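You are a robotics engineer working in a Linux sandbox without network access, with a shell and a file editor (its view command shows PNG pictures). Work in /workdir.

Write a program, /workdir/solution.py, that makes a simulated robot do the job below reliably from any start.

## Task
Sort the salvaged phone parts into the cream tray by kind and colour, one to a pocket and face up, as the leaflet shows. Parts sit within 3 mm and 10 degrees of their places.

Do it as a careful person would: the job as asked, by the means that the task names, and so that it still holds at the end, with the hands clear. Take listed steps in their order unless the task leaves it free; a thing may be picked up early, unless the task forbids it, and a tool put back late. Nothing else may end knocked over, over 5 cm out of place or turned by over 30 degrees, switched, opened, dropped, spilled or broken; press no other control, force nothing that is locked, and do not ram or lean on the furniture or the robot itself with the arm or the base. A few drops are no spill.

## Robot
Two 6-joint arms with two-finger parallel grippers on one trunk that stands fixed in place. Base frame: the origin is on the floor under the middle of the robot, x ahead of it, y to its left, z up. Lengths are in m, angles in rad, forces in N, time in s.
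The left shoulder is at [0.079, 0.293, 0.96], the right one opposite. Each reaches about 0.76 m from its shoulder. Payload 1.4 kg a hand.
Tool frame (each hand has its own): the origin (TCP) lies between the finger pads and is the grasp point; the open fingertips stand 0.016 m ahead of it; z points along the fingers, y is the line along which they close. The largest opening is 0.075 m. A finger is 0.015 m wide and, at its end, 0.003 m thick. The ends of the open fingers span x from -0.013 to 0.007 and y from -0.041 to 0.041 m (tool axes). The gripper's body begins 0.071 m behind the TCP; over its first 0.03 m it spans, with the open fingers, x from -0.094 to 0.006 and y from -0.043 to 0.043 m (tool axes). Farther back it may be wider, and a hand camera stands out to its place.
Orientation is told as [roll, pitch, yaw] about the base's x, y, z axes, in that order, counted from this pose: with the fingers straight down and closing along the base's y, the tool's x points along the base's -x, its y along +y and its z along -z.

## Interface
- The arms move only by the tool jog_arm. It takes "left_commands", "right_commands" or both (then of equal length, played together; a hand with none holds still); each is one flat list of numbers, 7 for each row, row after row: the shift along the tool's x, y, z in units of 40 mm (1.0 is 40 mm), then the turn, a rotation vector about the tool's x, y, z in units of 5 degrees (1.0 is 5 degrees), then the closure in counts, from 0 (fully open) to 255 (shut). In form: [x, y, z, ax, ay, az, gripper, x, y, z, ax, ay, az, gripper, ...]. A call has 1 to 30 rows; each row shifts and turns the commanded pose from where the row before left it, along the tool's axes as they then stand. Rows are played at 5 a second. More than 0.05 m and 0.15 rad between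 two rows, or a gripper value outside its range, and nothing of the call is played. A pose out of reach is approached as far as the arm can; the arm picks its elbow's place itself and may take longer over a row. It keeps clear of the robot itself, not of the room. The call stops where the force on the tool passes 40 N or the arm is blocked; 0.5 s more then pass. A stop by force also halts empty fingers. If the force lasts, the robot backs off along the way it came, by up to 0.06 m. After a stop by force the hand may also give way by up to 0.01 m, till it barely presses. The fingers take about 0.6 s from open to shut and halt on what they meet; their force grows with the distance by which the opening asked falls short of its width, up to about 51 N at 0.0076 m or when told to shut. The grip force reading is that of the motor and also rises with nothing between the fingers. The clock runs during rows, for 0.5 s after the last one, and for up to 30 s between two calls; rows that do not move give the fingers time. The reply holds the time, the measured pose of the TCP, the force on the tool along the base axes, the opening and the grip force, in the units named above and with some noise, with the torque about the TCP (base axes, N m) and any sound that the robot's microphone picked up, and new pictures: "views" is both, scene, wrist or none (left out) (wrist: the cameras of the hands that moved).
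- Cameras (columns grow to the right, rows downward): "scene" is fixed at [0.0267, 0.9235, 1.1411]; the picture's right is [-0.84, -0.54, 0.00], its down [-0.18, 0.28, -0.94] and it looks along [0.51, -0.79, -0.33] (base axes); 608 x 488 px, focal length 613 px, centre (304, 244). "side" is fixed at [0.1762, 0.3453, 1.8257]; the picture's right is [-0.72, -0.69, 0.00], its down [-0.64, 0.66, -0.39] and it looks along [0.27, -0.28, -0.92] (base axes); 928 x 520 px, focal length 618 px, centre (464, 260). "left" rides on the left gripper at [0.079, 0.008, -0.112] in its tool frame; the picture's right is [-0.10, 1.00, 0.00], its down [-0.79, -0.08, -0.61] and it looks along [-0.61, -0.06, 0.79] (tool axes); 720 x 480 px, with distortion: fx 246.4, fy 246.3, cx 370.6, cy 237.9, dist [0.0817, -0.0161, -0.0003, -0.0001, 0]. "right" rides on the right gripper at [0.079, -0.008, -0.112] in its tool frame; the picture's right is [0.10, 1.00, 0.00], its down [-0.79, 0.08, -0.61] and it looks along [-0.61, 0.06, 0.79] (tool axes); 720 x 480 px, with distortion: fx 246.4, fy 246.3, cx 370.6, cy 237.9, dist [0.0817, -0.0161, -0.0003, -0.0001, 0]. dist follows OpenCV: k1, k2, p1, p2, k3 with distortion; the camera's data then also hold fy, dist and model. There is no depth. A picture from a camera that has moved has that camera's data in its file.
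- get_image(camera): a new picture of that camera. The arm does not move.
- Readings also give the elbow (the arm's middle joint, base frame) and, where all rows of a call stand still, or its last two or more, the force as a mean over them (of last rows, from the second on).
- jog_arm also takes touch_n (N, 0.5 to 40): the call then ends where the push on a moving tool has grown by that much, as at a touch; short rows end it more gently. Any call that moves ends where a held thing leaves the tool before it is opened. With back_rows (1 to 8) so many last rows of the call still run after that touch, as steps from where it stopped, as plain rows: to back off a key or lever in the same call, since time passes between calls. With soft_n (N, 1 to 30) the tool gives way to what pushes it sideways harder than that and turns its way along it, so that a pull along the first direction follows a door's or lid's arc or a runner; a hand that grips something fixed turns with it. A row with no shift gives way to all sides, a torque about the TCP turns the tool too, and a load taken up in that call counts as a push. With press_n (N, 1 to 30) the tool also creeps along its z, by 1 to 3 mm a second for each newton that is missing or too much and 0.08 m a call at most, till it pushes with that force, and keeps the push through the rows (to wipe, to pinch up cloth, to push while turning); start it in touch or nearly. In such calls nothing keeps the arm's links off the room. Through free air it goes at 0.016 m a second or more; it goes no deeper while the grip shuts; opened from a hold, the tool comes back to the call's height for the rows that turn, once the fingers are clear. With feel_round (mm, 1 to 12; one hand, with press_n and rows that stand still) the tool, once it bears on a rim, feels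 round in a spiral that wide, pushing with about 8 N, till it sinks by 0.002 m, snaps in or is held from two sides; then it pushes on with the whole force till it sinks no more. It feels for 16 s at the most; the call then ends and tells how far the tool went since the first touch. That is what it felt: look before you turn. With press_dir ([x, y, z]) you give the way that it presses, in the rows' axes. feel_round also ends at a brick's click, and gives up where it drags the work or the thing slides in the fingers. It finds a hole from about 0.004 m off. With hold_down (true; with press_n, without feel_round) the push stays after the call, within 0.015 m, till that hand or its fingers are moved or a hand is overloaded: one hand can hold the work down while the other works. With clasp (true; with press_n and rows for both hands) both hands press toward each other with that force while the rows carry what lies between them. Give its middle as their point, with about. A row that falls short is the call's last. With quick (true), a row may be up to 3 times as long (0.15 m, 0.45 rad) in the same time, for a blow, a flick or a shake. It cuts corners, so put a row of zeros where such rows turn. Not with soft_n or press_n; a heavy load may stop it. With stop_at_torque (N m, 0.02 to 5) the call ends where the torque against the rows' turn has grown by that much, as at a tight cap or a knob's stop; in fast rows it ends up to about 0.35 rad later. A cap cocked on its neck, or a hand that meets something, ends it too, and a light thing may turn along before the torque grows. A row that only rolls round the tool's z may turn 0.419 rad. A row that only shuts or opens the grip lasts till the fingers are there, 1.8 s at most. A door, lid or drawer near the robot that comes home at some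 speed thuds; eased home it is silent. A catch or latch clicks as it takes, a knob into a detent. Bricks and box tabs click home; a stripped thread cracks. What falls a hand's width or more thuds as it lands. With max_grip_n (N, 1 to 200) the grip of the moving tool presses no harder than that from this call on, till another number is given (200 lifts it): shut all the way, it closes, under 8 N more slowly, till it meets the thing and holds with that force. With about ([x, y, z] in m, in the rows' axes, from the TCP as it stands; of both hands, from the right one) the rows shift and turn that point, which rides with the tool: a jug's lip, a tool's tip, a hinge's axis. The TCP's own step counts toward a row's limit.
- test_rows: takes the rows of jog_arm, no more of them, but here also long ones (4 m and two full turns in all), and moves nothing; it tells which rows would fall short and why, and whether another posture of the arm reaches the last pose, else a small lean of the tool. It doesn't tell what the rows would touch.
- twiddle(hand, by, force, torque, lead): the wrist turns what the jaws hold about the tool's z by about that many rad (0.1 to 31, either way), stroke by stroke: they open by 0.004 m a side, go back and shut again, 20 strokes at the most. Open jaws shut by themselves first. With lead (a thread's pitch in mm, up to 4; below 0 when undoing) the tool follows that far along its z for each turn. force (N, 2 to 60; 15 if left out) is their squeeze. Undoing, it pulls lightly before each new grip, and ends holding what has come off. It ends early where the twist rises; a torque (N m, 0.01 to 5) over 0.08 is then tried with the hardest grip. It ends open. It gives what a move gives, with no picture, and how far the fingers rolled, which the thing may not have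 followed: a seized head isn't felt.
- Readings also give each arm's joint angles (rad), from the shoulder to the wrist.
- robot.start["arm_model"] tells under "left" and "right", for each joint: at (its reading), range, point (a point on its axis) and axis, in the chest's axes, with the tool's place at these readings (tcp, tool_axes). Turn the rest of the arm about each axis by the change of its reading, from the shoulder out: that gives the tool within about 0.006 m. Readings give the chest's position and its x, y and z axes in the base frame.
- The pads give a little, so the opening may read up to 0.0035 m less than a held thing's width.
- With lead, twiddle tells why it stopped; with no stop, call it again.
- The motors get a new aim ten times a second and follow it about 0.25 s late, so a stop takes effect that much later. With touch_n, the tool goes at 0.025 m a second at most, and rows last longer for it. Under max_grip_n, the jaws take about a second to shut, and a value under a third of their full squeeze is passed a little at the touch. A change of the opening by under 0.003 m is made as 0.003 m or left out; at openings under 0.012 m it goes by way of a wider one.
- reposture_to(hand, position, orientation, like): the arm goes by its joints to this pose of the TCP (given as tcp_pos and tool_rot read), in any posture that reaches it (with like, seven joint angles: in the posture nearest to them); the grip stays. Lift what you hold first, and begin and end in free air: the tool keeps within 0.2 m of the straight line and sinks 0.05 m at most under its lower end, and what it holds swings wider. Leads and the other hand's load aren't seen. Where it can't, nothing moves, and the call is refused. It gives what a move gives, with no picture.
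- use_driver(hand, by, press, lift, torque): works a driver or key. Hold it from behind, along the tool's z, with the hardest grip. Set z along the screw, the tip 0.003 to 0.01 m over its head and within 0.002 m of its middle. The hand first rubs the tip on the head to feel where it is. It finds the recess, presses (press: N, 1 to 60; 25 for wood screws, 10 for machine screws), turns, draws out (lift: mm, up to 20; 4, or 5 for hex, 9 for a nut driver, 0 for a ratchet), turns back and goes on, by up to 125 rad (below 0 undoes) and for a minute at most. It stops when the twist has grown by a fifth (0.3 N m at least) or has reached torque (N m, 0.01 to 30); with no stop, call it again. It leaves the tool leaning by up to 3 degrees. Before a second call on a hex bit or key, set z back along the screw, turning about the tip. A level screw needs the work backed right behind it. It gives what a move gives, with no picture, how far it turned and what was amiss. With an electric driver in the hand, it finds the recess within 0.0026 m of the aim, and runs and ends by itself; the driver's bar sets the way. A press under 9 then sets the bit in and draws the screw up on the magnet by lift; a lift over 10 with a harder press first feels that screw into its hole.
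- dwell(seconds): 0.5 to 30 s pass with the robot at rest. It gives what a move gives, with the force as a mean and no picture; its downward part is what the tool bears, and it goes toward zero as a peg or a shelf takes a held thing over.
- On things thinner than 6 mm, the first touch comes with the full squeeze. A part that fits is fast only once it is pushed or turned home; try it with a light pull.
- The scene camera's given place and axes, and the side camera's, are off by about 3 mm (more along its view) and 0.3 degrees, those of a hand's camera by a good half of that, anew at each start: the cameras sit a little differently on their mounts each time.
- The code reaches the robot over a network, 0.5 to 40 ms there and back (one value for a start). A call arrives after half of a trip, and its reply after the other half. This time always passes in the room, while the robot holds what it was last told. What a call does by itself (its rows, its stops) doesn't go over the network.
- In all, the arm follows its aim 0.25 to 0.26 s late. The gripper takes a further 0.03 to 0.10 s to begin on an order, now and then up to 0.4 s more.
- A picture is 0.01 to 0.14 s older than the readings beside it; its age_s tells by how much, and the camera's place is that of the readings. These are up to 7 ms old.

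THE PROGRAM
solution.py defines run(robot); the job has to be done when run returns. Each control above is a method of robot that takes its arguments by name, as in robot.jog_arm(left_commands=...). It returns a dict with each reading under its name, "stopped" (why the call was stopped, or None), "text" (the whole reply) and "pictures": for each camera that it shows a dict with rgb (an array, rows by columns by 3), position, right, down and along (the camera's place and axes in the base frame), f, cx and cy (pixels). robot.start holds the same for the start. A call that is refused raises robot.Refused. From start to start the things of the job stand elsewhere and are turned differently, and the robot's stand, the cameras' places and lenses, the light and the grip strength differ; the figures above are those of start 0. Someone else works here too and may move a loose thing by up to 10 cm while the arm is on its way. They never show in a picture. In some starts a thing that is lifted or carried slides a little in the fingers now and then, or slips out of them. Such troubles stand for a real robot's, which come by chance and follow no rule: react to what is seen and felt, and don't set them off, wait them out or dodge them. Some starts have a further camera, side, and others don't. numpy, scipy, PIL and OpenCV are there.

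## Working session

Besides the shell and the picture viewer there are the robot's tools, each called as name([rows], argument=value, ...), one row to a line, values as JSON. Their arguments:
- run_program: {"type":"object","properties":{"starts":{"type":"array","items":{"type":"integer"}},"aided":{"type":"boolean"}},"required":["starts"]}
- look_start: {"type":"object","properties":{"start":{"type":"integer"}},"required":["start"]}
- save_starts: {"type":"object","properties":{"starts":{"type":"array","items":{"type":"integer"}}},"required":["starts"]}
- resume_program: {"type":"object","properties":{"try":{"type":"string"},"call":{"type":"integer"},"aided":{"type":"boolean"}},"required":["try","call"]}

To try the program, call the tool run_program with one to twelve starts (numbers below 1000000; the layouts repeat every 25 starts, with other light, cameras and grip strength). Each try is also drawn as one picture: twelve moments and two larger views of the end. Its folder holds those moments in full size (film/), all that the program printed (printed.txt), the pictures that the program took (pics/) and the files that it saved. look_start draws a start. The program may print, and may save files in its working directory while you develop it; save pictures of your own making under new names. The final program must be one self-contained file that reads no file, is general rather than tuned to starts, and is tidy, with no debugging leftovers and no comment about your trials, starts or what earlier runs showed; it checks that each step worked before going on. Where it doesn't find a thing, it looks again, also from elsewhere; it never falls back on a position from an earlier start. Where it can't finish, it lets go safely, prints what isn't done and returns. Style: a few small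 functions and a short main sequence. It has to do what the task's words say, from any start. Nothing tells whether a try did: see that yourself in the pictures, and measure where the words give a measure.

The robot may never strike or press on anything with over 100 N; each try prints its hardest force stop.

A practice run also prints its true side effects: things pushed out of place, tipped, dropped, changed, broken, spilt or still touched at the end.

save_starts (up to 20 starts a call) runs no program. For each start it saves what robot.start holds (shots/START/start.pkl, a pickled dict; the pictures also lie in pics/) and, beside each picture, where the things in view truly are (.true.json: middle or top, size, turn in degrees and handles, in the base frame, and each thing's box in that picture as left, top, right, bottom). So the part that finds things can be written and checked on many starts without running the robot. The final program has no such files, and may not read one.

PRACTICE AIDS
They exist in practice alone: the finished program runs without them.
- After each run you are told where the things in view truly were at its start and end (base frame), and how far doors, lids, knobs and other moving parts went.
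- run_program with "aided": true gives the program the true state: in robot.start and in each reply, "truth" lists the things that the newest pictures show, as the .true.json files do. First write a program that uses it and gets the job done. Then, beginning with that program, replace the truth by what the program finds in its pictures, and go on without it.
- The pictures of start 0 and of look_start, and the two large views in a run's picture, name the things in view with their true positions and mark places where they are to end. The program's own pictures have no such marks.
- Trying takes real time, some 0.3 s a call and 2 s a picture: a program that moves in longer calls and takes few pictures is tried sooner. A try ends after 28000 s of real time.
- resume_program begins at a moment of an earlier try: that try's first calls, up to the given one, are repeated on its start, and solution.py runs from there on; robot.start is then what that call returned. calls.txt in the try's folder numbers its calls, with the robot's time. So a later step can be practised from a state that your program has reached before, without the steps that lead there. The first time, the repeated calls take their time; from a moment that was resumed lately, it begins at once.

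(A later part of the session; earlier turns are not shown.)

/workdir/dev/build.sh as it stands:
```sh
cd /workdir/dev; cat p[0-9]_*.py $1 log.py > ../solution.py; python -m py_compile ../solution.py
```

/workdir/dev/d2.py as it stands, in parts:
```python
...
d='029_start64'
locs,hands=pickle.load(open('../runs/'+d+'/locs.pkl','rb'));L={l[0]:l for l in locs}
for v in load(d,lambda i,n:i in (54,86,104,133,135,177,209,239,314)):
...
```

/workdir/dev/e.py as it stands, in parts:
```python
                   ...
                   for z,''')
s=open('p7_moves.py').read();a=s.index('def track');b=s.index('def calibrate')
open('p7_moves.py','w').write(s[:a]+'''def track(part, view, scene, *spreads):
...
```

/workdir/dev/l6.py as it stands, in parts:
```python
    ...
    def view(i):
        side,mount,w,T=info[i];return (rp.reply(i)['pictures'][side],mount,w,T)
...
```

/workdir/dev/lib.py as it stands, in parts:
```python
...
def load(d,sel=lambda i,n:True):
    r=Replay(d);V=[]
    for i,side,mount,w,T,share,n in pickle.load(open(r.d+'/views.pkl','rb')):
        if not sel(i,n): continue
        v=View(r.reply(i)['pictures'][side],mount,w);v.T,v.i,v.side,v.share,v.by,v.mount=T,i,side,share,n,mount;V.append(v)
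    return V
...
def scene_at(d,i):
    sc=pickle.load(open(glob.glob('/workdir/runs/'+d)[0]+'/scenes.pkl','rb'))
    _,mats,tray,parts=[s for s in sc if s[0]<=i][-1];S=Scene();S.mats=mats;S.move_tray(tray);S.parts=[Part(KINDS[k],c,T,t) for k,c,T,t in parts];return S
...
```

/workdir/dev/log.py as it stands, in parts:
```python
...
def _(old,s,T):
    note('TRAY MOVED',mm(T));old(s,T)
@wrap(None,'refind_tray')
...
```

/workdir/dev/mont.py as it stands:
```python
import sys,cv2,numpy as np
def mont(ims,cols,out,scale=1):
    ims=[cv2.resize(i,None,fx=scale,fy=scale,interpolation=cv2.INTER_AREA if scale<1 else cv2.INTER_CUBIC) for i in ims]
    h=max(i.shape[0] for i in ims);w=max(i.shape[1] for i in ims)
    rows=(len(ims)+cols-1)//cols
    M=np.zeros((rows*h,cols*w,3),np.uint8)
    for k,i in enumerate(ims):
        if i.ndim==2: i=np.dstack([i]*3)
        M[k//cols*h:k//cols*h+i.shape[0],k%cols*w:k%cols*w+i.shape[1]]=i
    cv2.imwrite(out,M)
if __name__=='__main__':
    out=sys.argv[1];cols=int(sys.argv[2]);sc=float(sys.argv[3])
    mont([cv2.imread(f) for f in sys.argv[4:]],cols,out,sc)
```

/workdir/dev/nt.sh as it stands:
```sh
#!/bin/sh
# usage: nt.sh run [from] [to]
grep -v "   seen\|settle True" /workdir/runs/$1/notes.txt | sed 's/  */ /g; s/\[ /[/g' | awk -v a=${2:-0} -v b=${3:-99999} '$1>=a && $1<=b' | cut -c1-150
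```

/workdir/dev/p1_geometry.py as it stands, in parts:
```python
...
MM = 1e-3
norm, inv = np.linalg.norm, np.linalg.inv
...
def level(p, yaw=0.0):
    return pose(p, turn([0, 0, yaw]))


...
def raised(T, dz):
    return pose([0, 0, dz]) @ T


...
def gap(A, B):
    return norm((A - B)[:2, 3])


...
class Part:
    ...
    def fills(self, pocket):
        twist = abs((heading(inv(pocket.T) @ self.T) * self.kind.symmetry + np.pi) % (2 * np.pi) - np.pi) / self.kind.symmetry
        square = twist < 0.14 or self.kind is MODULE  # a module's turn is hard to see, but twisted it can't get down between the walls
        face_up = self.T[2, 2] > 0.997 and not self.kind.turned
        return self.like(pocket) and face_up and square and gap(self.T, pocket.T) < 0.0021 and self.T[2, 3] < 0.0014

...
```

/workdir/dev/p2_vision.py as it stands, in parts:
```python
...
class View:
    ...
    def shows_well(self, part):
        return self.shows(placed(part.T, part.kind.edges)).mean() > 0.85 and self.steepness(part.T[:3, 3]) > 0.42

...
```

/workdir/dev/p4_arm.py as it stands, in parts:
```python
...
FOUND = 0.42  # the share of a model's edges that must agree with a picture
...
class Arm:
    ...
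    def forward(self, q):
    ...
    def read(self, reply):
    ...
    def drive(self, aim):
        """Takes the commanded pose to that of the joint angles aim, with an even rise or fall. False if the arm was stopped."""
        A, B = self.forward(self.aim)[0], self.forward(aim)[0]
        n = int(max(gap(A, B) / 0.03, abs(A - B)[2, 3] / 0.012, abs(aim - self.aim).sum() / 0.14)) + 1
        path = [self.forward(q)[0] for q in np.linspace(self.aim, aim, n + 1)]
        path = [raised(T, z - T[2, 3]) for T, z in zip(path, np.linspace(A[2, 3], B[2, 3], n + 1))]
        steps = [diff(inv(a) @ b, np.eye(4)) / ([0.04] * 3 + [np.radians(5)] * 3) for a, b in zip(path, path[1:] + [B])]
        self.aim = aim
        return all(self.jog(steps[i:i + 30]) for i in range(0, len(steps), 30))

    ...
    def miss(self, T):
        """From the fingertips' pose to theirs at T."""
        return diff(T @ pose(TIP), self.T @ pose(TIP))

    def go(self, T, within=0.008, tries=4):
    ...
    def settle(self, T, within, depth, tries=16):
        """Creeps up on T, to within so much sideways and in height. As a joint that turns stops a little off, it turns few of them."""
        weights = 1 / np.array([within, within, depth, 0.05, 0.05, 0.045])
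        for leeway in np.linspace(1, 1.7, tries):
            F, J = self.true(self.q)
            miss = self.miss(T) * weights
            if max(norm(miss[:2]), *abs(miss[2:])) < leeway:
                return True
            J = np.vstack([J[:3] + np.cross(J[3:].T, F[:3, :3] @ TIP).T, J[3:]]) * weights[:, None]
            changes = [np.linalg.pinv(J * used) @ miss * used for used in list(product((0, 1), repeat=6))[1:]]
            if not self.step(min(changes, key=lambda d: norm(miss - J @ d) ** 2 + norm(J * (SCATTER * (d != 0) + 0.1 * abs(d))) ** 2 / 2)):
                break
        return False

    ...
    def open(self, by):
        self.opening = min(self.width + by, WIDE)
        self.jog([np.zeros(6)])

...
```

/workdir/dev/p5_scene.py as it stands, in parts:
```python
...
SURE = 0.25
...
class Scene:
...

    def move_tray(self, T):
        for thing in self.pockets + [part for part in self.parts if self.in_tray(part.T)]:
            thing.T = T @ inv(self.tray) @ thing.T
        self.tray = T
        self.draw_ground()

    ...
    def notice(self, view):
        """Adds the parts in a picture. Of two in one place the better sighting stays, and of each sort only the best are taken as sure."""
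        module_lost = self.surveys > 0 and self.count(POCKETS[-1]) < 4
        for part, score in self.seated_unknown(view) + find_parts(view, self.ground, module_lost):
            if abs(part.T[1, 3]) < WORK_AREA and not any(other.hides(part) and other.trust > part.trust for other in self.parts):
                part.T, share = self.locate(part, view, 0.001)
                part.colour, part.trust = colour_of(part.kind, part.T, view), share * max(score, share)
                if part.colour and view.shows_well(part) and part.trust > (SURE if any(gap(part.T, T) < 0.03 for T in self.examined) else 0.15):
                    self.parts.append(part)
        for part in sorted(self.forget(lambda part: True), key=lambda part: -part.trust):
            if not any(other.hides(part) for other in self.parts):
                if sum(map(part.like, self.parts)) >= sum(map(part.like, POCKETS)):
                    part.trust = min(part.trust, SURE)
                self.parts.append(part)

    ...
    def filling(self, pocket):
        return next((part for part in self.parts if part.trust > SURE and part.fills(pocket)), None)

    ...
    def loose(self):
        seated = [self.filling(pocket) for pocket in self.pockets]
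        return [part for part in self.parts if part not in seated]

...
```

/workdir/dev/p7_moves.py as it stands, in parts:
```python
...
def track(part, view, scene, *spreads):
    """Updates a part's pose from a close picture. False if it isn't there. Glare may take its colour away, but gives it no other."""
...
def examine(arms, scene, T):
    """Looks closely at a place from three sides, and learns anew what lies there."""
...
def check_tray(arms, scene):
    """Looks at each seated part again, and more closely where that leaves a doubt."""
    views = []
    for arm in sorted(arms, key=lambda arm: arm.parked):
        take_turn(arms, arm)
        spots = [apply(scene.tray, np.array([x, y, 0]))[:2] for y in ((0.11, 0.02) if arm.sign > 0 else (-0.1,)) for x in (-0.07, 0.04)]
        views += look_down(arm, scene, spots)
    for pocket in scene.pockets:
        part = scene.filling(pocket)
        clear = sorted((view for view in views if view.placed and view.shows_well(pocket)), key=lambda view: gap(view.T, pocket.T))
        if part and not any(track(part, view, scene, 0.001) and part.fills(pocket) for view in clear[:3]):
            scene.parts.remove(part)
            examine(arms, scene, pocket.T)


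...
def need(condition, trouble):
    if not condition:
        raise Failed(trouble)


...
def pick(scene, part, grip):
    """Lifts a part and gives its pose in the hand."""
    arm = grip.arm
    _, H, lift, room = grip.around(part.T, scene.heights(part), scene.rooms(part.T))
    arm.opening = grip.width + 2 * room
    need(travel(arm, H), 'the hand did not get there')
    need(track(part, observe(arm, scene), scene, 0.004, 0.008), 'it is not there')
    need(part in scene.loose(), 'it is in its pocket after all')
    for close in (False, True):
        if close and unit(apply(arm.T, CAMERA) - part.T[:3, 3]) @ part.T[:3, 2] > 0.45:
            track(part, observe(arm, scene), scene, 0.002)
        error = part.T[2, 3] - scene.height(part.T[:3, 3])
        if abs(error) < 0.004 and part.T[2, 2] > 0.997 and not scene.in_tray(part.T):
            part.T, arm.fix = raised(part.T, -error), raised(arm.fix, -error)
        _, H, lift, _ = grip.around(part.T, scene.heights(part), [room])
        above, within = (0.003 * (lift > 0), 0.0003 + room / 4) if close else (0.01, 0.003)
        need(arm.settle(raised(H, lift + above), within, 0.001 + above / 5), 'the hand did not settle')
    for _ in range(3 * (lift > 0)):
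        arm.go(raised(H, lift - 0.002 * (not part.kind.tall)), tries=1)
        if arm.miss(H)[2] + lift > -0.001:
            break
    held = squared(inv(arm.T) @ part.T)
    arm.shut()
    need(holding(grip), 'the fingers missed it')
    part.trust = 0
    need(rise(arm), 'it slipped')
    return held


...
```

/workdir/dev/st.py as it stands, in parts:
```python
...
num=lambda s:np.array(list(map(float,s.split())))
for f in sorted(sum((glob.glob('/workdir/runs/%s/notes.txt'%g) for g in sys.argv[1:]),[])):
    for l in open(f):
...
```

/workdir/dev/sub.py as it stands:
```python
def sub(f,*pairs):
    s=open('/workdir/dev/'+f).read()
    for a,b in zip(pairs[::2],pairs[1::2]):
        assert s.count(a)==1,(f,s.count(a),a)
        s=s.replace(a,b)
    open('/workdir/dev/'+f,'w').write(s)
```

```bash
cd /workdir/dev; cat > n1.py <<'E'
from lib import *
import re
# verdicts of the nearest views in the last tray check
for d in sorted(glob.glob('../runs/'+sys.argv[1])):
    d=os.path.basename(d);txt=open('../runs/'+d+'/notes.txt').read()
    cs=[int(x) for x in re.findall(r'^(\d+) CHECK',txt,re.M)]
    if not cs: continue
    for c in cs:
        V=[v for v in load(d,lambda i,n:c<=i<=c+16) if v.share and v.share>FOUND]
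        S=scene_at(d,c)
        tm=[l for l in txt.split('\n') if 'TRAY MOVED' in l and int(l.split()[0])<=c+16]
        if tm:
            a=np.array(tm[-1].split('[')[1].split(']')[0].split(),float)*MM;S.move_tray(level(a[:3],a[5]))
        out=[]
        for k in S.pockets:
            clear=sorted((v for v in V if v.shows_well(k)),key=lambda v:gap(v.T,k.T))[:3];r=''
            for v in clear:
                p=replace(k);ok=track(p,v,S,0.001);r+='?' if not ok else '+' if p.fills(k) else '-'
            if r!='+++': out.append(f'{k}:{r}')
        print(d,c,len(V),out,flush=True)
E
python n1.py '02[67]*' > o1.txt & python n1.py '030*' > o2.txt; wait; cat o1.txt o2.txt
```

```text
026_start60 1058 7 ['yellow holder:++-', 'module:???']
026_start60 1181 8 ['bezel:+-', 'module:???']
026_start60 1194 6 ['green board:-++', 'yellow holder:++-', 'bezel:+-', 'module:???']
026_start62 730 6 ['module:-++']
027_start50 711 6 ['black board:-+-', 'module:++']
027_start54 702 6 []
027_start64 1221 7 ['green board:++-', 'module:???']
027_start64 1235 8 ['red holder:-++', 'bezel:++-', 'module:???']
027_start64 1248 6 ['green board:++-', 'module:???']
027_start68 620 6 []
030_start76 792 6 ['yellow holder:++-', 'module:++']
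030_start79 659 6 ['purple holder:++', 'module:+-+']
030_start85 806 6 ['black board:++-', 'bezel:++-', 'module:++']
030_start89 690 8 ['bezel:---', 'module:-++']
030_start89 726 6 ['yellow holder:+-+']
030_start95 869 6 ['module:-++']
030_start97 722 6 []
```

```bash
cd /workdir/dev; ./nt.sh 030_start76 612 660 | cut -c1-170; echo; ./nt.sh 030_start76 715 792 | cut -c1-170; echo;  ./nt.sh 030_start97 618 660 | cut -c1-170
```

```text
613 obs 0.58 [0.5 -1. -2.3]
613 RELEASE bezel [-0.6 -0.5 6.9 0.1 -5.8 8.6] tip z 3.9
616 obs 0.64 [0.1 -1. -1.9]
616 locate bezel black share 0.63 moved [-0.1 0.2 -0. -20.6] z -0.0 tilt 0.2 | loc 0.64 [0.1 -1. -1.9] view 615
616 LIES bezel [-0.7 -0.3 -0. -3.7 -0.4 -12. ] seated
616 PLAN module [-141.8 180.4 -5.5 198.3 -53.5 424. ] 0.75 ('left', 16, 3, 0) to [-16.9 132.2 -0.2] s 1.5
620 locate module black share 0.8 moved [-1.8 0.8 5.4 -22.4] z -0.1 tilt 11.6 | loc 0.74 [-0.7 -3.1 1.3] view 619
622 locate module black share 0.65 moved [0. 0.3 -0.8 24.4] z -0.9 tilt 12.2 | loc 0.64 [-0.4 -2.7 1. ] view 621
626 shut 13.2 tip [-146.5 185. -0.1]
629 obs 0.66 [0.2 -1.8 1.3]
629 in hand [-1.1 0.1 -1.1 -0.2 -39.7 1.9] 0.55 wide [-0.6 -2.1 -53.7] 0.58 view 628
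633 obs 0.75 [-0.2 -1.9 0.4]
637 obs 0.74 [0.4 -1.9 0.9]
637 RELEASE module [0.3 -0.6 6.9 16.7 7.2 1567.2] tip z 7.4
640 obs 0.65 [0.1 -1.9 0.5]
640 locate module black share 0.67 moved [4.3 0.3 2.2 16.9] z 2.2 tilt 14.7 | loc 0.65 [0.1 -1.9 0.5] view 639
640 LIES module [4.6 -0.2 2.2 -205.1 -199.7 1574.7] NOT SEATED
640 PLAN module [-12.2 132. 2.2 -205.1 -199.7 1574.5] 0.54 ('left', 22, 3, 0) to [-16.9 132.2 -0.2] s 1.6
642 locate module black share 0.69 moved [0.1 0.1 -0. -9.6] z 2.2 tilt 14.6 | loc 0.65 [0.2 -1.9 1.6] view 641
644 locate module black share 0.61 moved [1. 0.1 -0.4 37.5] z 1.8 tilt 18.5 | loc 0.72 [0.5 -1.7 1.3] view 643
646 shut 13.2 tip [-15.2 132.3 3.4]
649 obs 0.68 [0.3 -1.1 0.5]
649 in hand [0.1 -0.1 -0.1 0.5 27.5 -0.9] 0.63 wide [1.1 -1.6 50.5] 0.66 view 648
654 obs 0.62 [-0.3 -1.6 -0.4]

717 shut 13.2 tip [-52.9 -378.1 -2. ]
720 obs 0.58 [0.1 -1.6 -2.4]
720 in hand [-0.4 -0.1 -0. -1. -0.5 -4.9] 0.55 wide [-1.6 1.9 -21.8] 0.57 view 719
722 obs 0.62 [-1. -1.2 -1.8]
738 settle False 16 [0.9 1.4 2.1 2.2 -16.8 21. ]
739 obs 0.65 [-1. -1.6 -2. ]
749 obs 0.62 [-0.3 -1.7 -1.4]
765 settle False 16 [0.7 0.8 2. -10. 2. -4.1]
766 obs 0.6 [-0.5 -1.1 -1.6]
766 RELEASE module [0.3 1.2 5.2 -10.5 10.5 1571.6] tip z 7.9
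769 TRAY MOVED [0.8 -1.2 0. 0. 0. -1.1]
769 obs 0.55 [-0.4 -2.2 -4.6]
769 locate module black share 0.65 moved [4.3 -2.3 1.6 31.3] z 1.6 tilt 14.8 | loc 0.55 [-0.4 -2.2 -4.6] view 768
769 LIES module [4.6 -1.1 1.6 -199.1 -207.5 1593.4] NOT SEATED
769 PLAN module [-63. 95.1 1.6 -198.9 -207.6 1592.3] 0.52 ('left', 16, 3, 0) to [-67.7 96.2 -1.1] s 0.9
773 locate module black share 0.75 moved [-0.5 0. 0.1 13.5] z 1.7 tilt 15.0 | loc 0.61 [0.3 0.5 -0.1] view 772
776 locate module black share 0.63 moved [0. -0.1 -0. -56. ] z 1.7 tilt 14.8 | loc 0.58 [0.2 0.6 -0.8] view 775
780 shut 13.2 tip [-67.6 95.2 3.7]
783 obs 0.62 [0.4 0.4 -0.6]
783 in hand [0.6 0. 0.4 3.2 0.5 -2.4] 0.56 wide [1.2 -0.5 9. ] 0.56 view 782
786 obs 0.57 [0.4 0.9 -0.3]
789 obs 0.57 [-0. 1.1 -1. ]
789 RELEASE module [-0.9 0.5 1.5 1.4 -2.7 1577.2] tip z 4.8
792 obs 0.61 [0. 0.7 -1.4]
792 locate module black share 0.65 moved [1. 0.2 0.1 10.6] z 0.1 tilt 0.3 | loc 0.61 [0. 0.7 -1.4] view 791
792 LIES module [0. 0.8 0.1 -4.4 -2.7 1587.8] seated
792 CHECK

619 refind False share 0.31 1.8 s view 618
619 locate module black share 0.68 moved [-1.6 0.3 -0.4 30.2] z -6.9 tilt 10.2 | loc 0.31 [-1.6 0.3 5. ] view 618
621 refind False share 0.38 2.7 s view 620
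621 locate module black share 0.5 moved [-1.1 3.4 1.5 -50. ] z -5.3 tilt 13.3 | loc 0.38 [-1.6 -0.2 4.3] view 620
624 shut 13.3 tip [48.6 214.8 -3.7]
628 obs 0.63 [-0.3 -0.4 0.8]
628 in hand [-1.1 0.1 -0.5 -1.1 -15. 2.1] 0.62 wide [-1.9 0.9 -30.5] 0.63 view 627
633 obs 0.85 [0.2 -0.6 1.2]
638 obs 0.8 [0.4 -1. 1.1]
638 RELEASE module [0.3 -0.6 4.9 16.2 3.5 1546.5] tip z 5.8
641 obs 0.59 [-0.1 -0.5 0.9]
641 locate module black share 0.63 moved [3.8 -0.1 2.2 -24.4] z 2.2 tilt 14.2 | loc 0.59 [-0.1 -0.5 0.9] view 640
641 LIES module [4.1 -0.7 2.2 -197.6 -189.6 1513.6] NOT SEATED
641 PLAN module [-13.3 134.8 2.2 -197.6 -189.6 1513.6] 0.5 ('left', 22, 3, 0) to [-17.4 135.5 0. ] s 1.7
643 locate module black share 0.67 moved [1. 0.1 -0.6 -5. ] z 1.6 tilt 15.2 | loc 0.61 [0.1 -0.5 1.4] view 642
645 locate module black share 0.6 moved [-0. -0.1 -0. 5.1] z 1.6 tilt 15.2 | loc 0.64 [0.3 -0.5 1.4] view 644
647 shut 13.3 tip [-16.4 135.1 3.5]
650 obs 0.62 [0.2 -0.5 1.4]
650 in hand [0.2 -0.1 -0.1 -0.2 -16.3 -0. ] 0.57 wide [0.7 -1. -22. ] 0.57 view 649
655 obs 0.55 [-0.1 -0.7 0.8]
658 obs 0.57 [0.2 -0.3 0.6]
658 RELEASE module [0. 0.8 3. 23.7 -23.2 1589.6] tip z 5.9
```

```bash
cd /workdir/dev; mkdir -p bak/v9; cp p[0-9]_*.py log.py bak/v9/; python - <<'E'
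from sub import sub
sub('p4_arm.py',
"""        A, B = self.forward(self.aim)[0], self.forward(aim)[0]
        n = int(max(gap(A, B) / 0.03, abs(A - B)[2, 3] / 0.012, abs(aim - self.aim).sum() / 0.14)) + 1
""",
"""        A, *rough, B = (self.forward(q)[0] for q in np.linspace(self.aim, aim, 7))
        n = int(max(6 * max(map(gap, [A] + rough, rough + [B])) / 0.035, abs(A - B)[2, 3] / 0.012, abs(aim - self.aim).sum() / 0.14)) + 1
""",
"""        weights = 1 / np.array([within, within, depth, 0.05, 0.05, 0.045])
""",
"""        weights = 1 / np.array([within, within, depth, 0.05, 0.05, 0.045])
        if norm(self.miss(T)[3:]) > 0.12:
            self.go(raised(T, 0.01))
""")
sub('p5_scene.py',
"""(SURE if any(gap(part.T, T) < 0.03 for T in self.examined) else 0.15)""","""(SURE if self.was_examined(part) else 0.15)""",
"""    def move_tray(self, T):""","""    def was_examined(self, part):
        return any(gap(part.T, T) < 0.03 for T in self.examined)

    def move_tray(self, T):""")
sub('p7_moves.py',
'''    """Looks at each seated part again, and more closely where that leaves a doubt."""''',
'''    """Looks at each seated part again, and more closely unless most pictures show it well seated."""''',
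"""        part = scene.filling(pocket)
        clear = sorted((view for view in views if view.placed and view.shows_well(pocket)), key=lambda view: gap(view.T, pocket.T))
        if part and not any(track(part, view, scene, 0.001) and part.fills(pocket) for view in clear[:3]):
            scene.parts.remove(part)
            examine(arms, scene, pocket.T)
""",
"""        if part := scene.filling(pocket):
            clear = sorted((view for view in views if view.placed and view.shows_well(pocket)), key=lambda view: gap(view.T, pocket.T))
            votes = [track(seen := copy(part), view, scene, 0.001) and seen.fills(pocket) for view in clear[:3]]
            if 2 * sum(votes) <= len(votes):
                scene.parts.remove(part)
                examine(arms, scene, pocket.T)
""",
"""    need(part in scene.loose(), 'it is in its pocket after all')
""",
"""    need(part in scene.loose() or scene.was_examined(part), 'it is in its pocket after all')
""")
E
sh build.sh; echo ok
```

```text
ok
```

run_program(starts=[75,77,78,80,81,82,83,84])

```text
start 75: the program ran to its end; ended at 1095 s after 664 calls; force stops 0; side effects: none; picture: runs/031_start75/film.png
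truly, at the start (base frame, m): charge port board middle [0.572, -0.245, 0.732], turned 81.0 degrees; charge port board middle [0.637, -0.241, 0.732], turned -103.0 degrees; charge port board middle [0.596, 0.468, 0.732], turned 106.0 degrees; charge port board middle [0.658, 0.474, 0.732], turned 106.0 degrees; charge port board middle [0.609, 0.378, 0.732], turned -79.0 degrees; charge port board middle [0.473, 0.456, 0.732], turned -91.0 degrees; dual sim holder middle [0.504, -0.156, 0.731], turned -89.0 degrees; dual sim holder middle [0.571, -0.152, 0.731], turned 94.0 degrees; dual sim holder middle [0.51, -0.249, 0.731], turned 91.0 degrees; dual sim holder middle [0.415, 0.451, 0.731], turned -105.0 degrees; dual sim holder middle [0.634, -0.149, 0.731], turned -98.0 degrees; dual sim holder middle [0.664, 0.383, 0.731], turned 80.0 degrees; camera bezel middle [0.386, -0.163, 0.731], turned -105.0 degrees; camera module middle [0.347, 0.237, 0.724], turned -137.0 degrees; camera bezel middle [0.387, -0.255, 0.731], turned -75.0 degrees; camera module middle [0.349, 0.106, 0.724], turned 101.0 degrees
truly, at the end (base frame, m): charge port board middle [0.577, 0.21, 0.729], turned -91.0 degrees; charge port board middle [0.615, 0.21, 0.729], turned -90.0 degrees; charge port board middle [0.616, 0.109, 0.729], turned -90.0 degrees; charge port board middle [0.577, 0.11, 0.729], turned -91.0 degrees; charge port board middle [0.616, 0.01, 0.729], turned -92.0 degrees; charge port board middle [0.577, 0.01, 0.729], turned -89.0 degrees; dual sim holder middle [0.523, 0.045, 0.728], turned -90.0 degrees; dual sim holder middle [0.522, -0.014, 0.728], turned -90.0 degrees; dual sim holder middle [0.487, 0.045, 0.728], turned -90.0 degrees; dual sim holder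 middle [0.486, -0.014, 0.728], turned -90.0 degrees; dual sim holder middle [0.453, 0.044, 0.728], turned -89.0 degrees; dual sim holder middle [0.452, -0.014, 0.728], turned -90.0 degrees; camera bezel middle [0.461, 0.152, 0.728], turned -90.0 degrees; camera module middle [0.512, 0.206, 0.731], turned -91.0 degrees; camera bezel middle [0.462, 0.107, 0.728], turned -1.0 degrees; camera module middle [0.46, 0.244, 0.731], turned 92.0 degrees
All parts are in their pockets.

start 77: the program ran to its end; ended at 1336 s after 771 calls; force stops 0; side effects: none; picture: runs/031_start77/film.png
truly, at the start (base frame, m): charge port board middle [0.53, -0.329, 0.732], turned 84.0 degrees; charge port board middle [0.595, -0.323, 0.732], turned -101.0 degrees; charge port board middle [0.532, 0.406, 0.732], turned 99.0 degrees; charge port board middle [0.595, 0.404, 0.732], turned 100.0 degrees; charge port board middle [0.534, 0.314, 0.732], turned -85.0 degrees; charge port board middle [0.409, 0.408, 0.732], turned -97.0 degrees; dual sim holder middle [0.459, -0.243, 0.731], turned -87.0 degrees; dual sim holder middle [0.526, -0.237, 0.731], turned 96.0 degrees; dual sim holder middle [0.469, -0.336, 0.731], turned 93.0 degrees; dual sim holder middle [0.351, 0.409, 0.731], turned -112.0 degrees; dual sim holder middle [0.588, -0.231, 0.731], turned -95.0 degrees; dual sim holder middle [0.59, 0.312, 0.731], turned 74.0 degrees; camera bezel middle [0.342, -0.254, 0.731], turned -103.0 degrees; camera module middle [0.458, 0.478, 0.724], turned 172.0 degrees; camera bezel middle [0.345, -0.346, 0.731], turned -73.0 degrees; camera module middle [0.388, -0.396, 0.726], turned 177.0 degrees
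truly, at the end (base frame, m): charge port board middle [0.527, 0.16, 0.729], turned -90.0 degrees; charge port board middle [0.566, 0.16, 0.729], turned -91.0 degrees; charge port board middle [0.526, 0.06, 0.729], turned -90.0 degrees; charge port board middle [0.567, 0.059, 0.729], turned -92.0 degrees; charge port board middle [0.566, -0.04, 0.729], turned -92.0 degrees; charge port board middle [0.528, -0.04, 0.729], turned -94.0 degrees; dual sim holder middle [0.472, -0.005, 0.728], turned -89.0 degrees; dual sim holder middle [0.472, -0.064, 0.728], turned -88.0 degrees; dual sim holder middle [0.438, -0.005, 0.728], turned -89.0 degrees; dual sim holder middle [0.437, -0.064, 0.728], turned -89.0 degrees; dual sim holder middle [0.402, -0.005, 0.728], turned -89.0 degrees; dual sim holder middle [0.403, -0.064, 0.728], turned -90.0 degrees; camera bezel middle [0.411, 0.103, 0.728], turned 2.0 degrees; camera module middle [0.412, 0.158, 0.731], turned 180.0 degrees; camera bezel middle [0.411, 0.057, 0.728], turned 3.0 degrees; camera module middle [0.41, 0.196, 0.731], turned 0.0 degrees
Trouble with a green board: the fingers missed it.
Trouble with a module: it is not there.
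All parts are in their pockets.

start 78: the program ran to its end; ended at 1555 s after 846 calls; force stops 0; side effects: none; picture: runs/031_start78/film.png
truly, at the start (base frame, m): charge port board middle [0.569, -0.235, 0.732], turned 81.0 degrees; charge port board middle [0.634, -0.232, 0.732], turned -103.0 degrees; charge port board middle [0.597, 0.449, 0.732], turned 95.0 degrees; charge port board middle [0.659, 0.443, 0.732], turned 96.0 degrees; charge port board middle [0.593, 0.357, 0.732], turned -89.0 degrees; charge port board middle [0.474, 0.459, 0.732], turned -101.0 degrees; dual sim holder middle [0.501, -0.146, 0.731], turned -89.0 degrees; dual sim holder middle [0.568, -0.143, 0.731], turned 94.0 degrees; dual sim holder middle [0.507, -0.24, 0.731], turned 91.0 degrees; dual sim holder middle [0.416, 0.464, 0.731], turned -116.0 degrees; dual sim holder middle [0.631, -0.139, 0.731], turned -98.0 degrees; dual sim holder middle [0.649, 0.352, 0.731], turned 70.0 degrees; camera bezel middle [0.383, -0.153, 0.731], turned -105.0 degrees; camera module middle [0.356, 0.113, 0.724], turned -147.0 degrees; camera bezel middle [0.384, -0.245, 0.731], turned -75.0 degrees; camera module middle [0.515, -0.339, 0.724], turned 147.0 degrees
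truly, at the end (base frame, m): charge port board middle [0.577, 0.21, 0.729], turned -91.0 degrees; charge port board middle [0.616, 0.21, 0.729], turned -92.0 degrees; charge port board middle [0.577, 0.11, 0.729], turned -91.0 degrees; charge port board middle [0.615, 0.11, 0.729], turned -90.0 degrees; charge port board middle [0.616, 0.009, 0.729], turned -90.0 degrees; charge port board middle [0.576, 0.01, 0.729], turned -91.0 degrees; dual sim holder middle [0.521, 0.045, 0.728], turned -89.0 degrees; dual sim holder middle [0.521, -0.015, 0.728], turned -91.0 degrees; dual sim holder middle [0.487, 0.045, 0.728], turned -87.0 degrees; dual sim holder middle [0.487, -0.014, 0.728], turned -89.0 degrees; dual sim holder middle [0.452, 0.045, 0.728], turned -91.0 degrees; dual sim holder middle [0.45, -0.015, 0.73], turned -95.0 degrees; camera bezel middle [0.461, 0.152, 0.728], turned -93.0 degrees; camera module middle [0.511, 0.246, 0.731], turned -90.0 degrees; camera bezel middle [0.461, 0.107, 0.728], turned -90.0 degrees; camera module middle [0.46, 0.207, 0.731], turned 179.0 degrees
Trouble with a yellow holder: it is in its pocket after all.
Trouble with a purple holder: it did not get there.
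Trouble with a bezel: the hand did not settle.
Trouble with a module: it is not there.
Trouble with a module: it is in its pocket after all.
All parts are in their pockets.

start 80: the program ran to its end; ended at 1154 s after 731 calls; force stops 0; side effects: none; picture: runs/031_start80/film.png
truly, at the start (base frame, m): charge port board middle [0.554, -0.275, 0.732], turned 77.0 degrees; charge port board middle [0.619, -0.276, 0.732], turned -107.0 degrees; charge port board middle [0.566, 0.428, 0.732], turned 102.0 degrees; charge port board middle [0.629, 0.429, 0.732], turned 102.0 degrees; charge port board middle [0.572, 0.336, 0.732], turned -83.0 degrees; charge port board middle [0.443, 0.425, 0.732], turned -95.0 degrees; dual sim holder middle [0.492, -0.182, 0.731], turned -93.0 degrees; dual sim holder middle [0.56, -0.183, 0.731], turned 90.0 degrees; dual sim holder middle [0.492, -0.276, 0.731], turned 87.0 degrees; dual sim holder middle [0.385, 0.424, 0.731], turned -110.0 degrees; dual sim holder middle [0.623, -0.184, 0.731], turned -102.0 degrees; dual sim holder middle [0.628, 0.337, 0.731], turned 76.0 degrees; camera bezel middle [0.375, -0.181, 0.731], turned -109.0 degrees; camera module middle [0.551, 0.394, 0.727], turned 122.0 degrees; camera bezel middle [0.369, -0.273, 0.731], turned -79.0 degrees; camera module middle [0.295, -0.002, 0.724], turned -12.0 degrees
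truly, at the end (base frame, m): charge port board middle [0.566, 0.16, 0.729], turned -90.0 degrees; charge port board middle [0.527, 0.16, 0.729], turned -91.0 degrees; charge port board middle [0.566, 0.06, 0.729], turned -91.0 degrees; charge port board middle [0.527, 0.06, 0.729], turned -91.0 degrees; charge port board middle [0.566, -0.04, 0.729], turned -93.0 degrees; charge port board middle [0.527, -0.039, 0.729], turned -89.0 degrees; dual sim holder middle [0.472, -0.005, 0.728], turned -90.0 degrees; dual sim holder middle [0.472, -0.064, 0.728], turned -90.0 degrees; dual sim holder middle [0.437, -0.006, 0.728], turned -90.0 degrees; dual sim holder middle [0.436, -0.064, 0.728], turned -90.0 degrees; dual sim holder middle [0.402, -0.005, 0.728], turned -90.0 degrees; dual sim holder middle [0.402, -0.063, 0.728], turned -90.0 degrees; camera bezel middle [0.411, 0.103, 0.728], turned 2.0 degrees; camera module middle [0.462, 0.157, 0.731], turned 89.0 degrees; camera bezel middle [0.412, 0.057, 0.728], turned -1.0 degrees; camera module middle [0.412, 0.195, 0.731], turned 0.0 degrees
All parts are in their pockets.

start 81: the program ran to its end; ended at 1163 s after 714 calls; force stops 0; side effects: none; picture: runs/031_start81/film.png
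truly, at the start (base frame, m): charge port board middle [0.566, -0.267, 0.732], turned 67.0 degrees; charge port board middle [0.629, -0.28, 0.732], turned -118.0 degrees; charge port board middle [0.598, 0.448, 0.732], turned 96.0 degrees; charge port board middle [0.66, 0.443, 0.732], turned 97.0 degrees; charge port board middle [0.595, 0.356, 0.732], turned -88.0 degrees; charge port board middle [0.475, 0.456, 0.732], turned -100.0 degrees; dual sim holder middle [0.522, -0.164, 0.731], turned -103.0 degrees; dual sim holder middle [0.588, -0.177, 0.731], turned 80.0 degrees; dual sim holder middle [0.505, -0.256, 0.731], turned 76.0 degrees; dual sim holder middle [0.417, 0.461, 0.731], turned -115.0 degrees; dual sim holder middle [0.65, -0.189, 0.731], turned -112.0 degrees; dual sim holder middle [0.651, 0.351, 0.731], turned 70.0 degrees; camera bezel middle [0.406, -0.141, 0.731], turned -119.0 degrees; camera module middle [0.496, 0.399, 0.727], turned 82.0 degrees; camera bezel middle [0.384, -0.231, 0.731], turned -89.0 degrees; camera module middle [0.564, -0.129, 0.727], turned 147.0 degrees
truly, at the end (base frame, m): charge port board middle [0.616, 0.21, 0.729], turned -90.0 degrees; charge port board middle [0.577, 0.21, 0.729], turned -91.0 degrees; charge port board middle [0.578, 0.109, 0.729], turned -90.0 degrees; charge port board middle [0.616, 0.11, 0.729], turned -91.0 degrees; charge port board middle [0.616, 0.009, 0.729], turned -91.0 degrees; charge port board middle [0.577, 0.011, 0.729], turned -88.0 degrees; dual sim holder middle [0.522, 0.045, 0.728], turned -90.0 degrees; dual sim holder middle [0.522, -0.013, 0.728], turned -89.0 degrees; dual sim holder middle [0.487, 0.045, 0.728], turned -92.0 degrees; dual sim holder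 middle [0.487, -0.014, 0.728], turned -91.0 degrees; dual sim holder middle [0.452, 0.045, 0.728], turned -92.0 degrees; dual sim holder middle [0.452, -0.015, 0.728], turned -89.0 degrees; camera bezel middle [0.461, 0.153, 0.728], turned -95.0 degrees; camera module middle [0.461, 0.244, 0.731], turned 90.0 degrees; camera bezel middle [0.462, 0.107, 0.728], turned -1.0 degrees; camera module middle [0.462, 0.207, 0.731], turned -179.0 degrees
Trouble with a red holder: it is not there.
All parts are in their pockets.

start 82: the program ran to its end; ended at 1120 s after 682 calls; force stops 0; side effects: none; picture: runs/031_start82/film.png
truly, at the start (base frame, m): charge port board middle [0.541, -0.246, 0.732], turned 85.0 degrees; charge port board middle [0.605, -0.238, 0.732], turned -100.0 degrees; charge port board middle [0.531, 0.472, 0.732], turned 99.0 degrees; charge port board middle [0.594, 0.47, 0.732], turned 99.0 degrees; charge port board middle [0.533, 0.38, 0.732], turned -86.0 degrees; charge port board middle [0.408, 0.475, 0.732], turned -98.0 degrees; dual sim holder middle [0.467, -0.161, 0.731], turned -85.0 degrees; dual sim holder middle [0.534, -0.154, 0.731], turned 98.0 degrees; dual sim holder middle [0.48, -0.254, 0.731], turned 94.0 degrees; dual sim holder middle [0.35, 0.476, 0.731], turned -112.0 degrees; dual sim holder middle [0.596, -0.146, 0.731], turned -94.0 degrees; dual sim holder middle [0.589, 0.378, 0.731], turned 73.0 degrees; camera bezel middle [0.35, -0.176, 0.731], turned -101.0 degrees; camera module middle [0.642, 0.491, 0.724], turned -105.0 degrees; camera bezel middle [0.357, -0.268, 0.731], turned -71.0 degrees; camera module middle [0.627, -0.049, 0.724], turned 23.0 degrees
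truly, at the end (base frame, m): charge port board middle [0.528, 0.21, 0.729], turned -91.0 degrees; charge port board middle [0.566, 0.21, 0.729], turned -89.0 degrees; charge port board middle [0.527, 0.11, 0.729], turned -90.0 degrees; charge port board middle [0.566, 0.11, 0.729], turned -90.0 degrees; charge port board middle [0.565, 0.01, 0.729], turned -90.0 degrees; charge port board middle [0.528, 0.01, 0.729], turned -91.0 degrees; dual sim holder middle [0.472, 0.044, 0.728], turned -91.0 degrees; dual sim holder middle [0.472, -0.014, 0.728], turned -89.0 degrees; dual sim holder middle [0.437, 0.045, 0.728], turned -89.0 degrees; dual sim holder middle [0.437, -0.014, 0.728], turned -89.0 degrees; dual sim holder middle [0.403, 0.045, 0.728], turned -90.0 degrees; dual sim holder middle [0.401, -0.015, 0.728], turned -90.0 degrees; camera bezel middle [0.412, 0.153, 0.728], turned 0.0 degrees; camera module middle [0.411, 0.207, 0.731], turned 179.0 degrees; camera bezel middle [0.41, 0.107, 0.728], turned 1.0 degrees; camera module middle [0.462, 0.207, 0.731], turned 90.0 degrees
All parts are in their pockets.

start 83: the program ran to its end; ended at 1224 s after 719 calls; force stops 0; side effects: none; picture: runs/031_start83/film.png
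truly, at the start (base frame, m): charge port board middle [0.55, -0.395, 0.732], turned 83.0 degrees; charge port board middle [0.615, -0.39, 0.732], turned -102.0 degrees; charge port board middle [0.523, 0.302, 0.732], turned 100.0 degrees; charge port board middle [0.586, 0.301, 0.732], turned 100.0 degrees; charge port board middle [0.527, 0.21, 0.732], turned -85.0 degrees; charge port board middle [0.4, 0.302, 0.732], turned -97.0 degrees; dual sim holder middle [0.48, -0.308, 0.731], turned -87.0 degrees; dual sim holder middle [0.547, -0.303, 0.731], turned 95.0 degrees; dual sim holder middle [0.489, -0.401, 0.731], turned 92.0 degrees; dual sim holder middle [0.342, 0.303, 0.731], turned -111.0 degrees; dual sim holder middle [0.61, -0.298, 0.731], turned -96.0 degrees; dual sim holder middle [0.583, 0.209, 0.731], turned 74.0 degrees; camera bezel middle [0.363, -0.317, 0.731], turned -104.0 degrees; camera module middle [0.66, 0.223, 0.724], turned 132.0 degrees; camera bezel middle [0.365, -0.409, 0.731], turned -73.0 degrees; camera module middle [0.65, -0.174, 0.724], turned -100.0 degrees
truly, at the end (base frame, m): charge port board middle [0.566, 0.062, 0.729], turned -88.0 degrees; charge port board middle [0.526, 0.061, 0.729], turned -89.0 degrees; charge port board middle [0.527, -0.039, 0.729], turned -89.0 degrees; charge port board middle [0.566, -0.039, 0.729], turned -90.0 degrees; charge port board middle [0.567, -0.138, 0.729], turned -89.0 degrees; charge port board middle [0.527, -0.138, 0.729], turned -90.0 degrees; dual sim holder middle [0.472, -0.103, 0.728], turned -91.0 degrees; dual sim holder middle [0.472, -0.162, 0.728], turned -89.0 degrees; dual sim holder middle [0.437, -0.104, 0.728], turned -90.0 degrees; dual sim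 holder middle [0.438, -0.163, 0.728], turned -87.0 degrees; dual sim holder middle [0.402, -0.104, 0.728], turned -89.0 degrees; dual sim holder middle [0.402, -0.163, 0.728], turned -91.0 degrees; camera bezel middle [0.41, 0.004, 0.728], turned -89.0 degrees; camera module middle [0.461, 0.097, 0.731], turned -180.0 degrees; camera bezel middle [0.411, -0.041, 0.728], turned -90.0 degrees; camera module middle [0.462, 0.058, 0.731], turned -88.0 degrees
Trouble with a blue board: it did not get there.
Trouble with a red holder: it did not get there.
All parts are in their pockets.

start 84: the program ran to its end; ended at 1227 s after 689 calls; force stops 0; side effects: none; picture: runs/031_start84/film.png
truly, at the start (base frame, m): charge port board middle [0.543, -0.336, 0.732], turned 79.0 degrees; charge port board middle [0.608, -0.336, 0.732], turned -106.0 degrees; charge port board middle [0.543, 0.4, 0.732], turned 99.0 degrees; charge port board middle [0.605, 0.398, 0.732], turned 99.0 degrees; charge port board middle [0.545, 0.308, 0.732], turned -86.0 degrees; charge port board middle [0.42, 0.403, 0.732], turned -98.0 degrees; dual sim holder middle [0.479, -0.244, 0.731], turned -91.0 degrees; dual sim holder middle [0.547, -0.244, 0.731], turned 92.0 degrees; dual sim holder middle [0.482, -0.338, 0.731], turned 88.0 degrees; dual sim holder middle [0.361, 0.404, 0.731], turned -112.0 degrees; dual sim holder middle [0.609, -0.243, 0.731], turned -100.0 degrees; dual sim holder middle [0.601, 0.306, 0.731], turned 73.0 degrees; camera bezel middle [0.361, -0.247, 0.731], turned -107.0 degrees; camera module middle [0.587, 0.416, 0.73], turned 162.0 degrees; camera bezel middle [0.358, -0.339, 0.731], turned -77.0 degrees; camera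 module middle [0.357, -0.203, 0.727], turned -132.0 degrees
truly, at the end (base frame, m): charge port board middle [0.566, 0.16, 0.729], turned -91.0 degrees; charge port board middle [0.527, 0.16, 0.729], turned -89.0 degrees; charge port board middle [0.527, 0.06, 0.729], turned -90.0 degrees; charge port board middle [0.566, 0.06, 0.729], turned -89.0 degrees; charge port board middle [0.566, -0.04, 0.729], turned -92.0 degrees; charge port board middle [0.528, -0.04, 0.729], turned -90.0 degrees; dual sim holder middle [0.473, -0.005, 0.728], turned -89.0 degrees; dual sim holder middle [0.472, -0.065, 0.728], turned -89.0 degrees; dual sim holder middle [0.437, -0.005, 0.728], turned -90.0 degrees; dual sim holder middle [0.438, -0.064, 0.728], turned -91.0 degrees; dual sim holder middle [0.403, -0.005, 0.728], turned -90.0 degrees; dual sim holder middle [0.402, -0.064, 0.728], turned -89.0 degrees; camera bezel middle [0.411, 0.103, 0.728], turned 1.0 degrees; camera module middle [0.462, 0.157, 0.731], turned -179.0 degrees; camera bezel middle [0.411, 0.058, 0.728], turned -91.0 degrees; camera module middle [0.411, 0.159, 0.733], turned -180.0 degrees
Trouble with a module: it is in its pocket after all.
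All parts are in their pockets.
```

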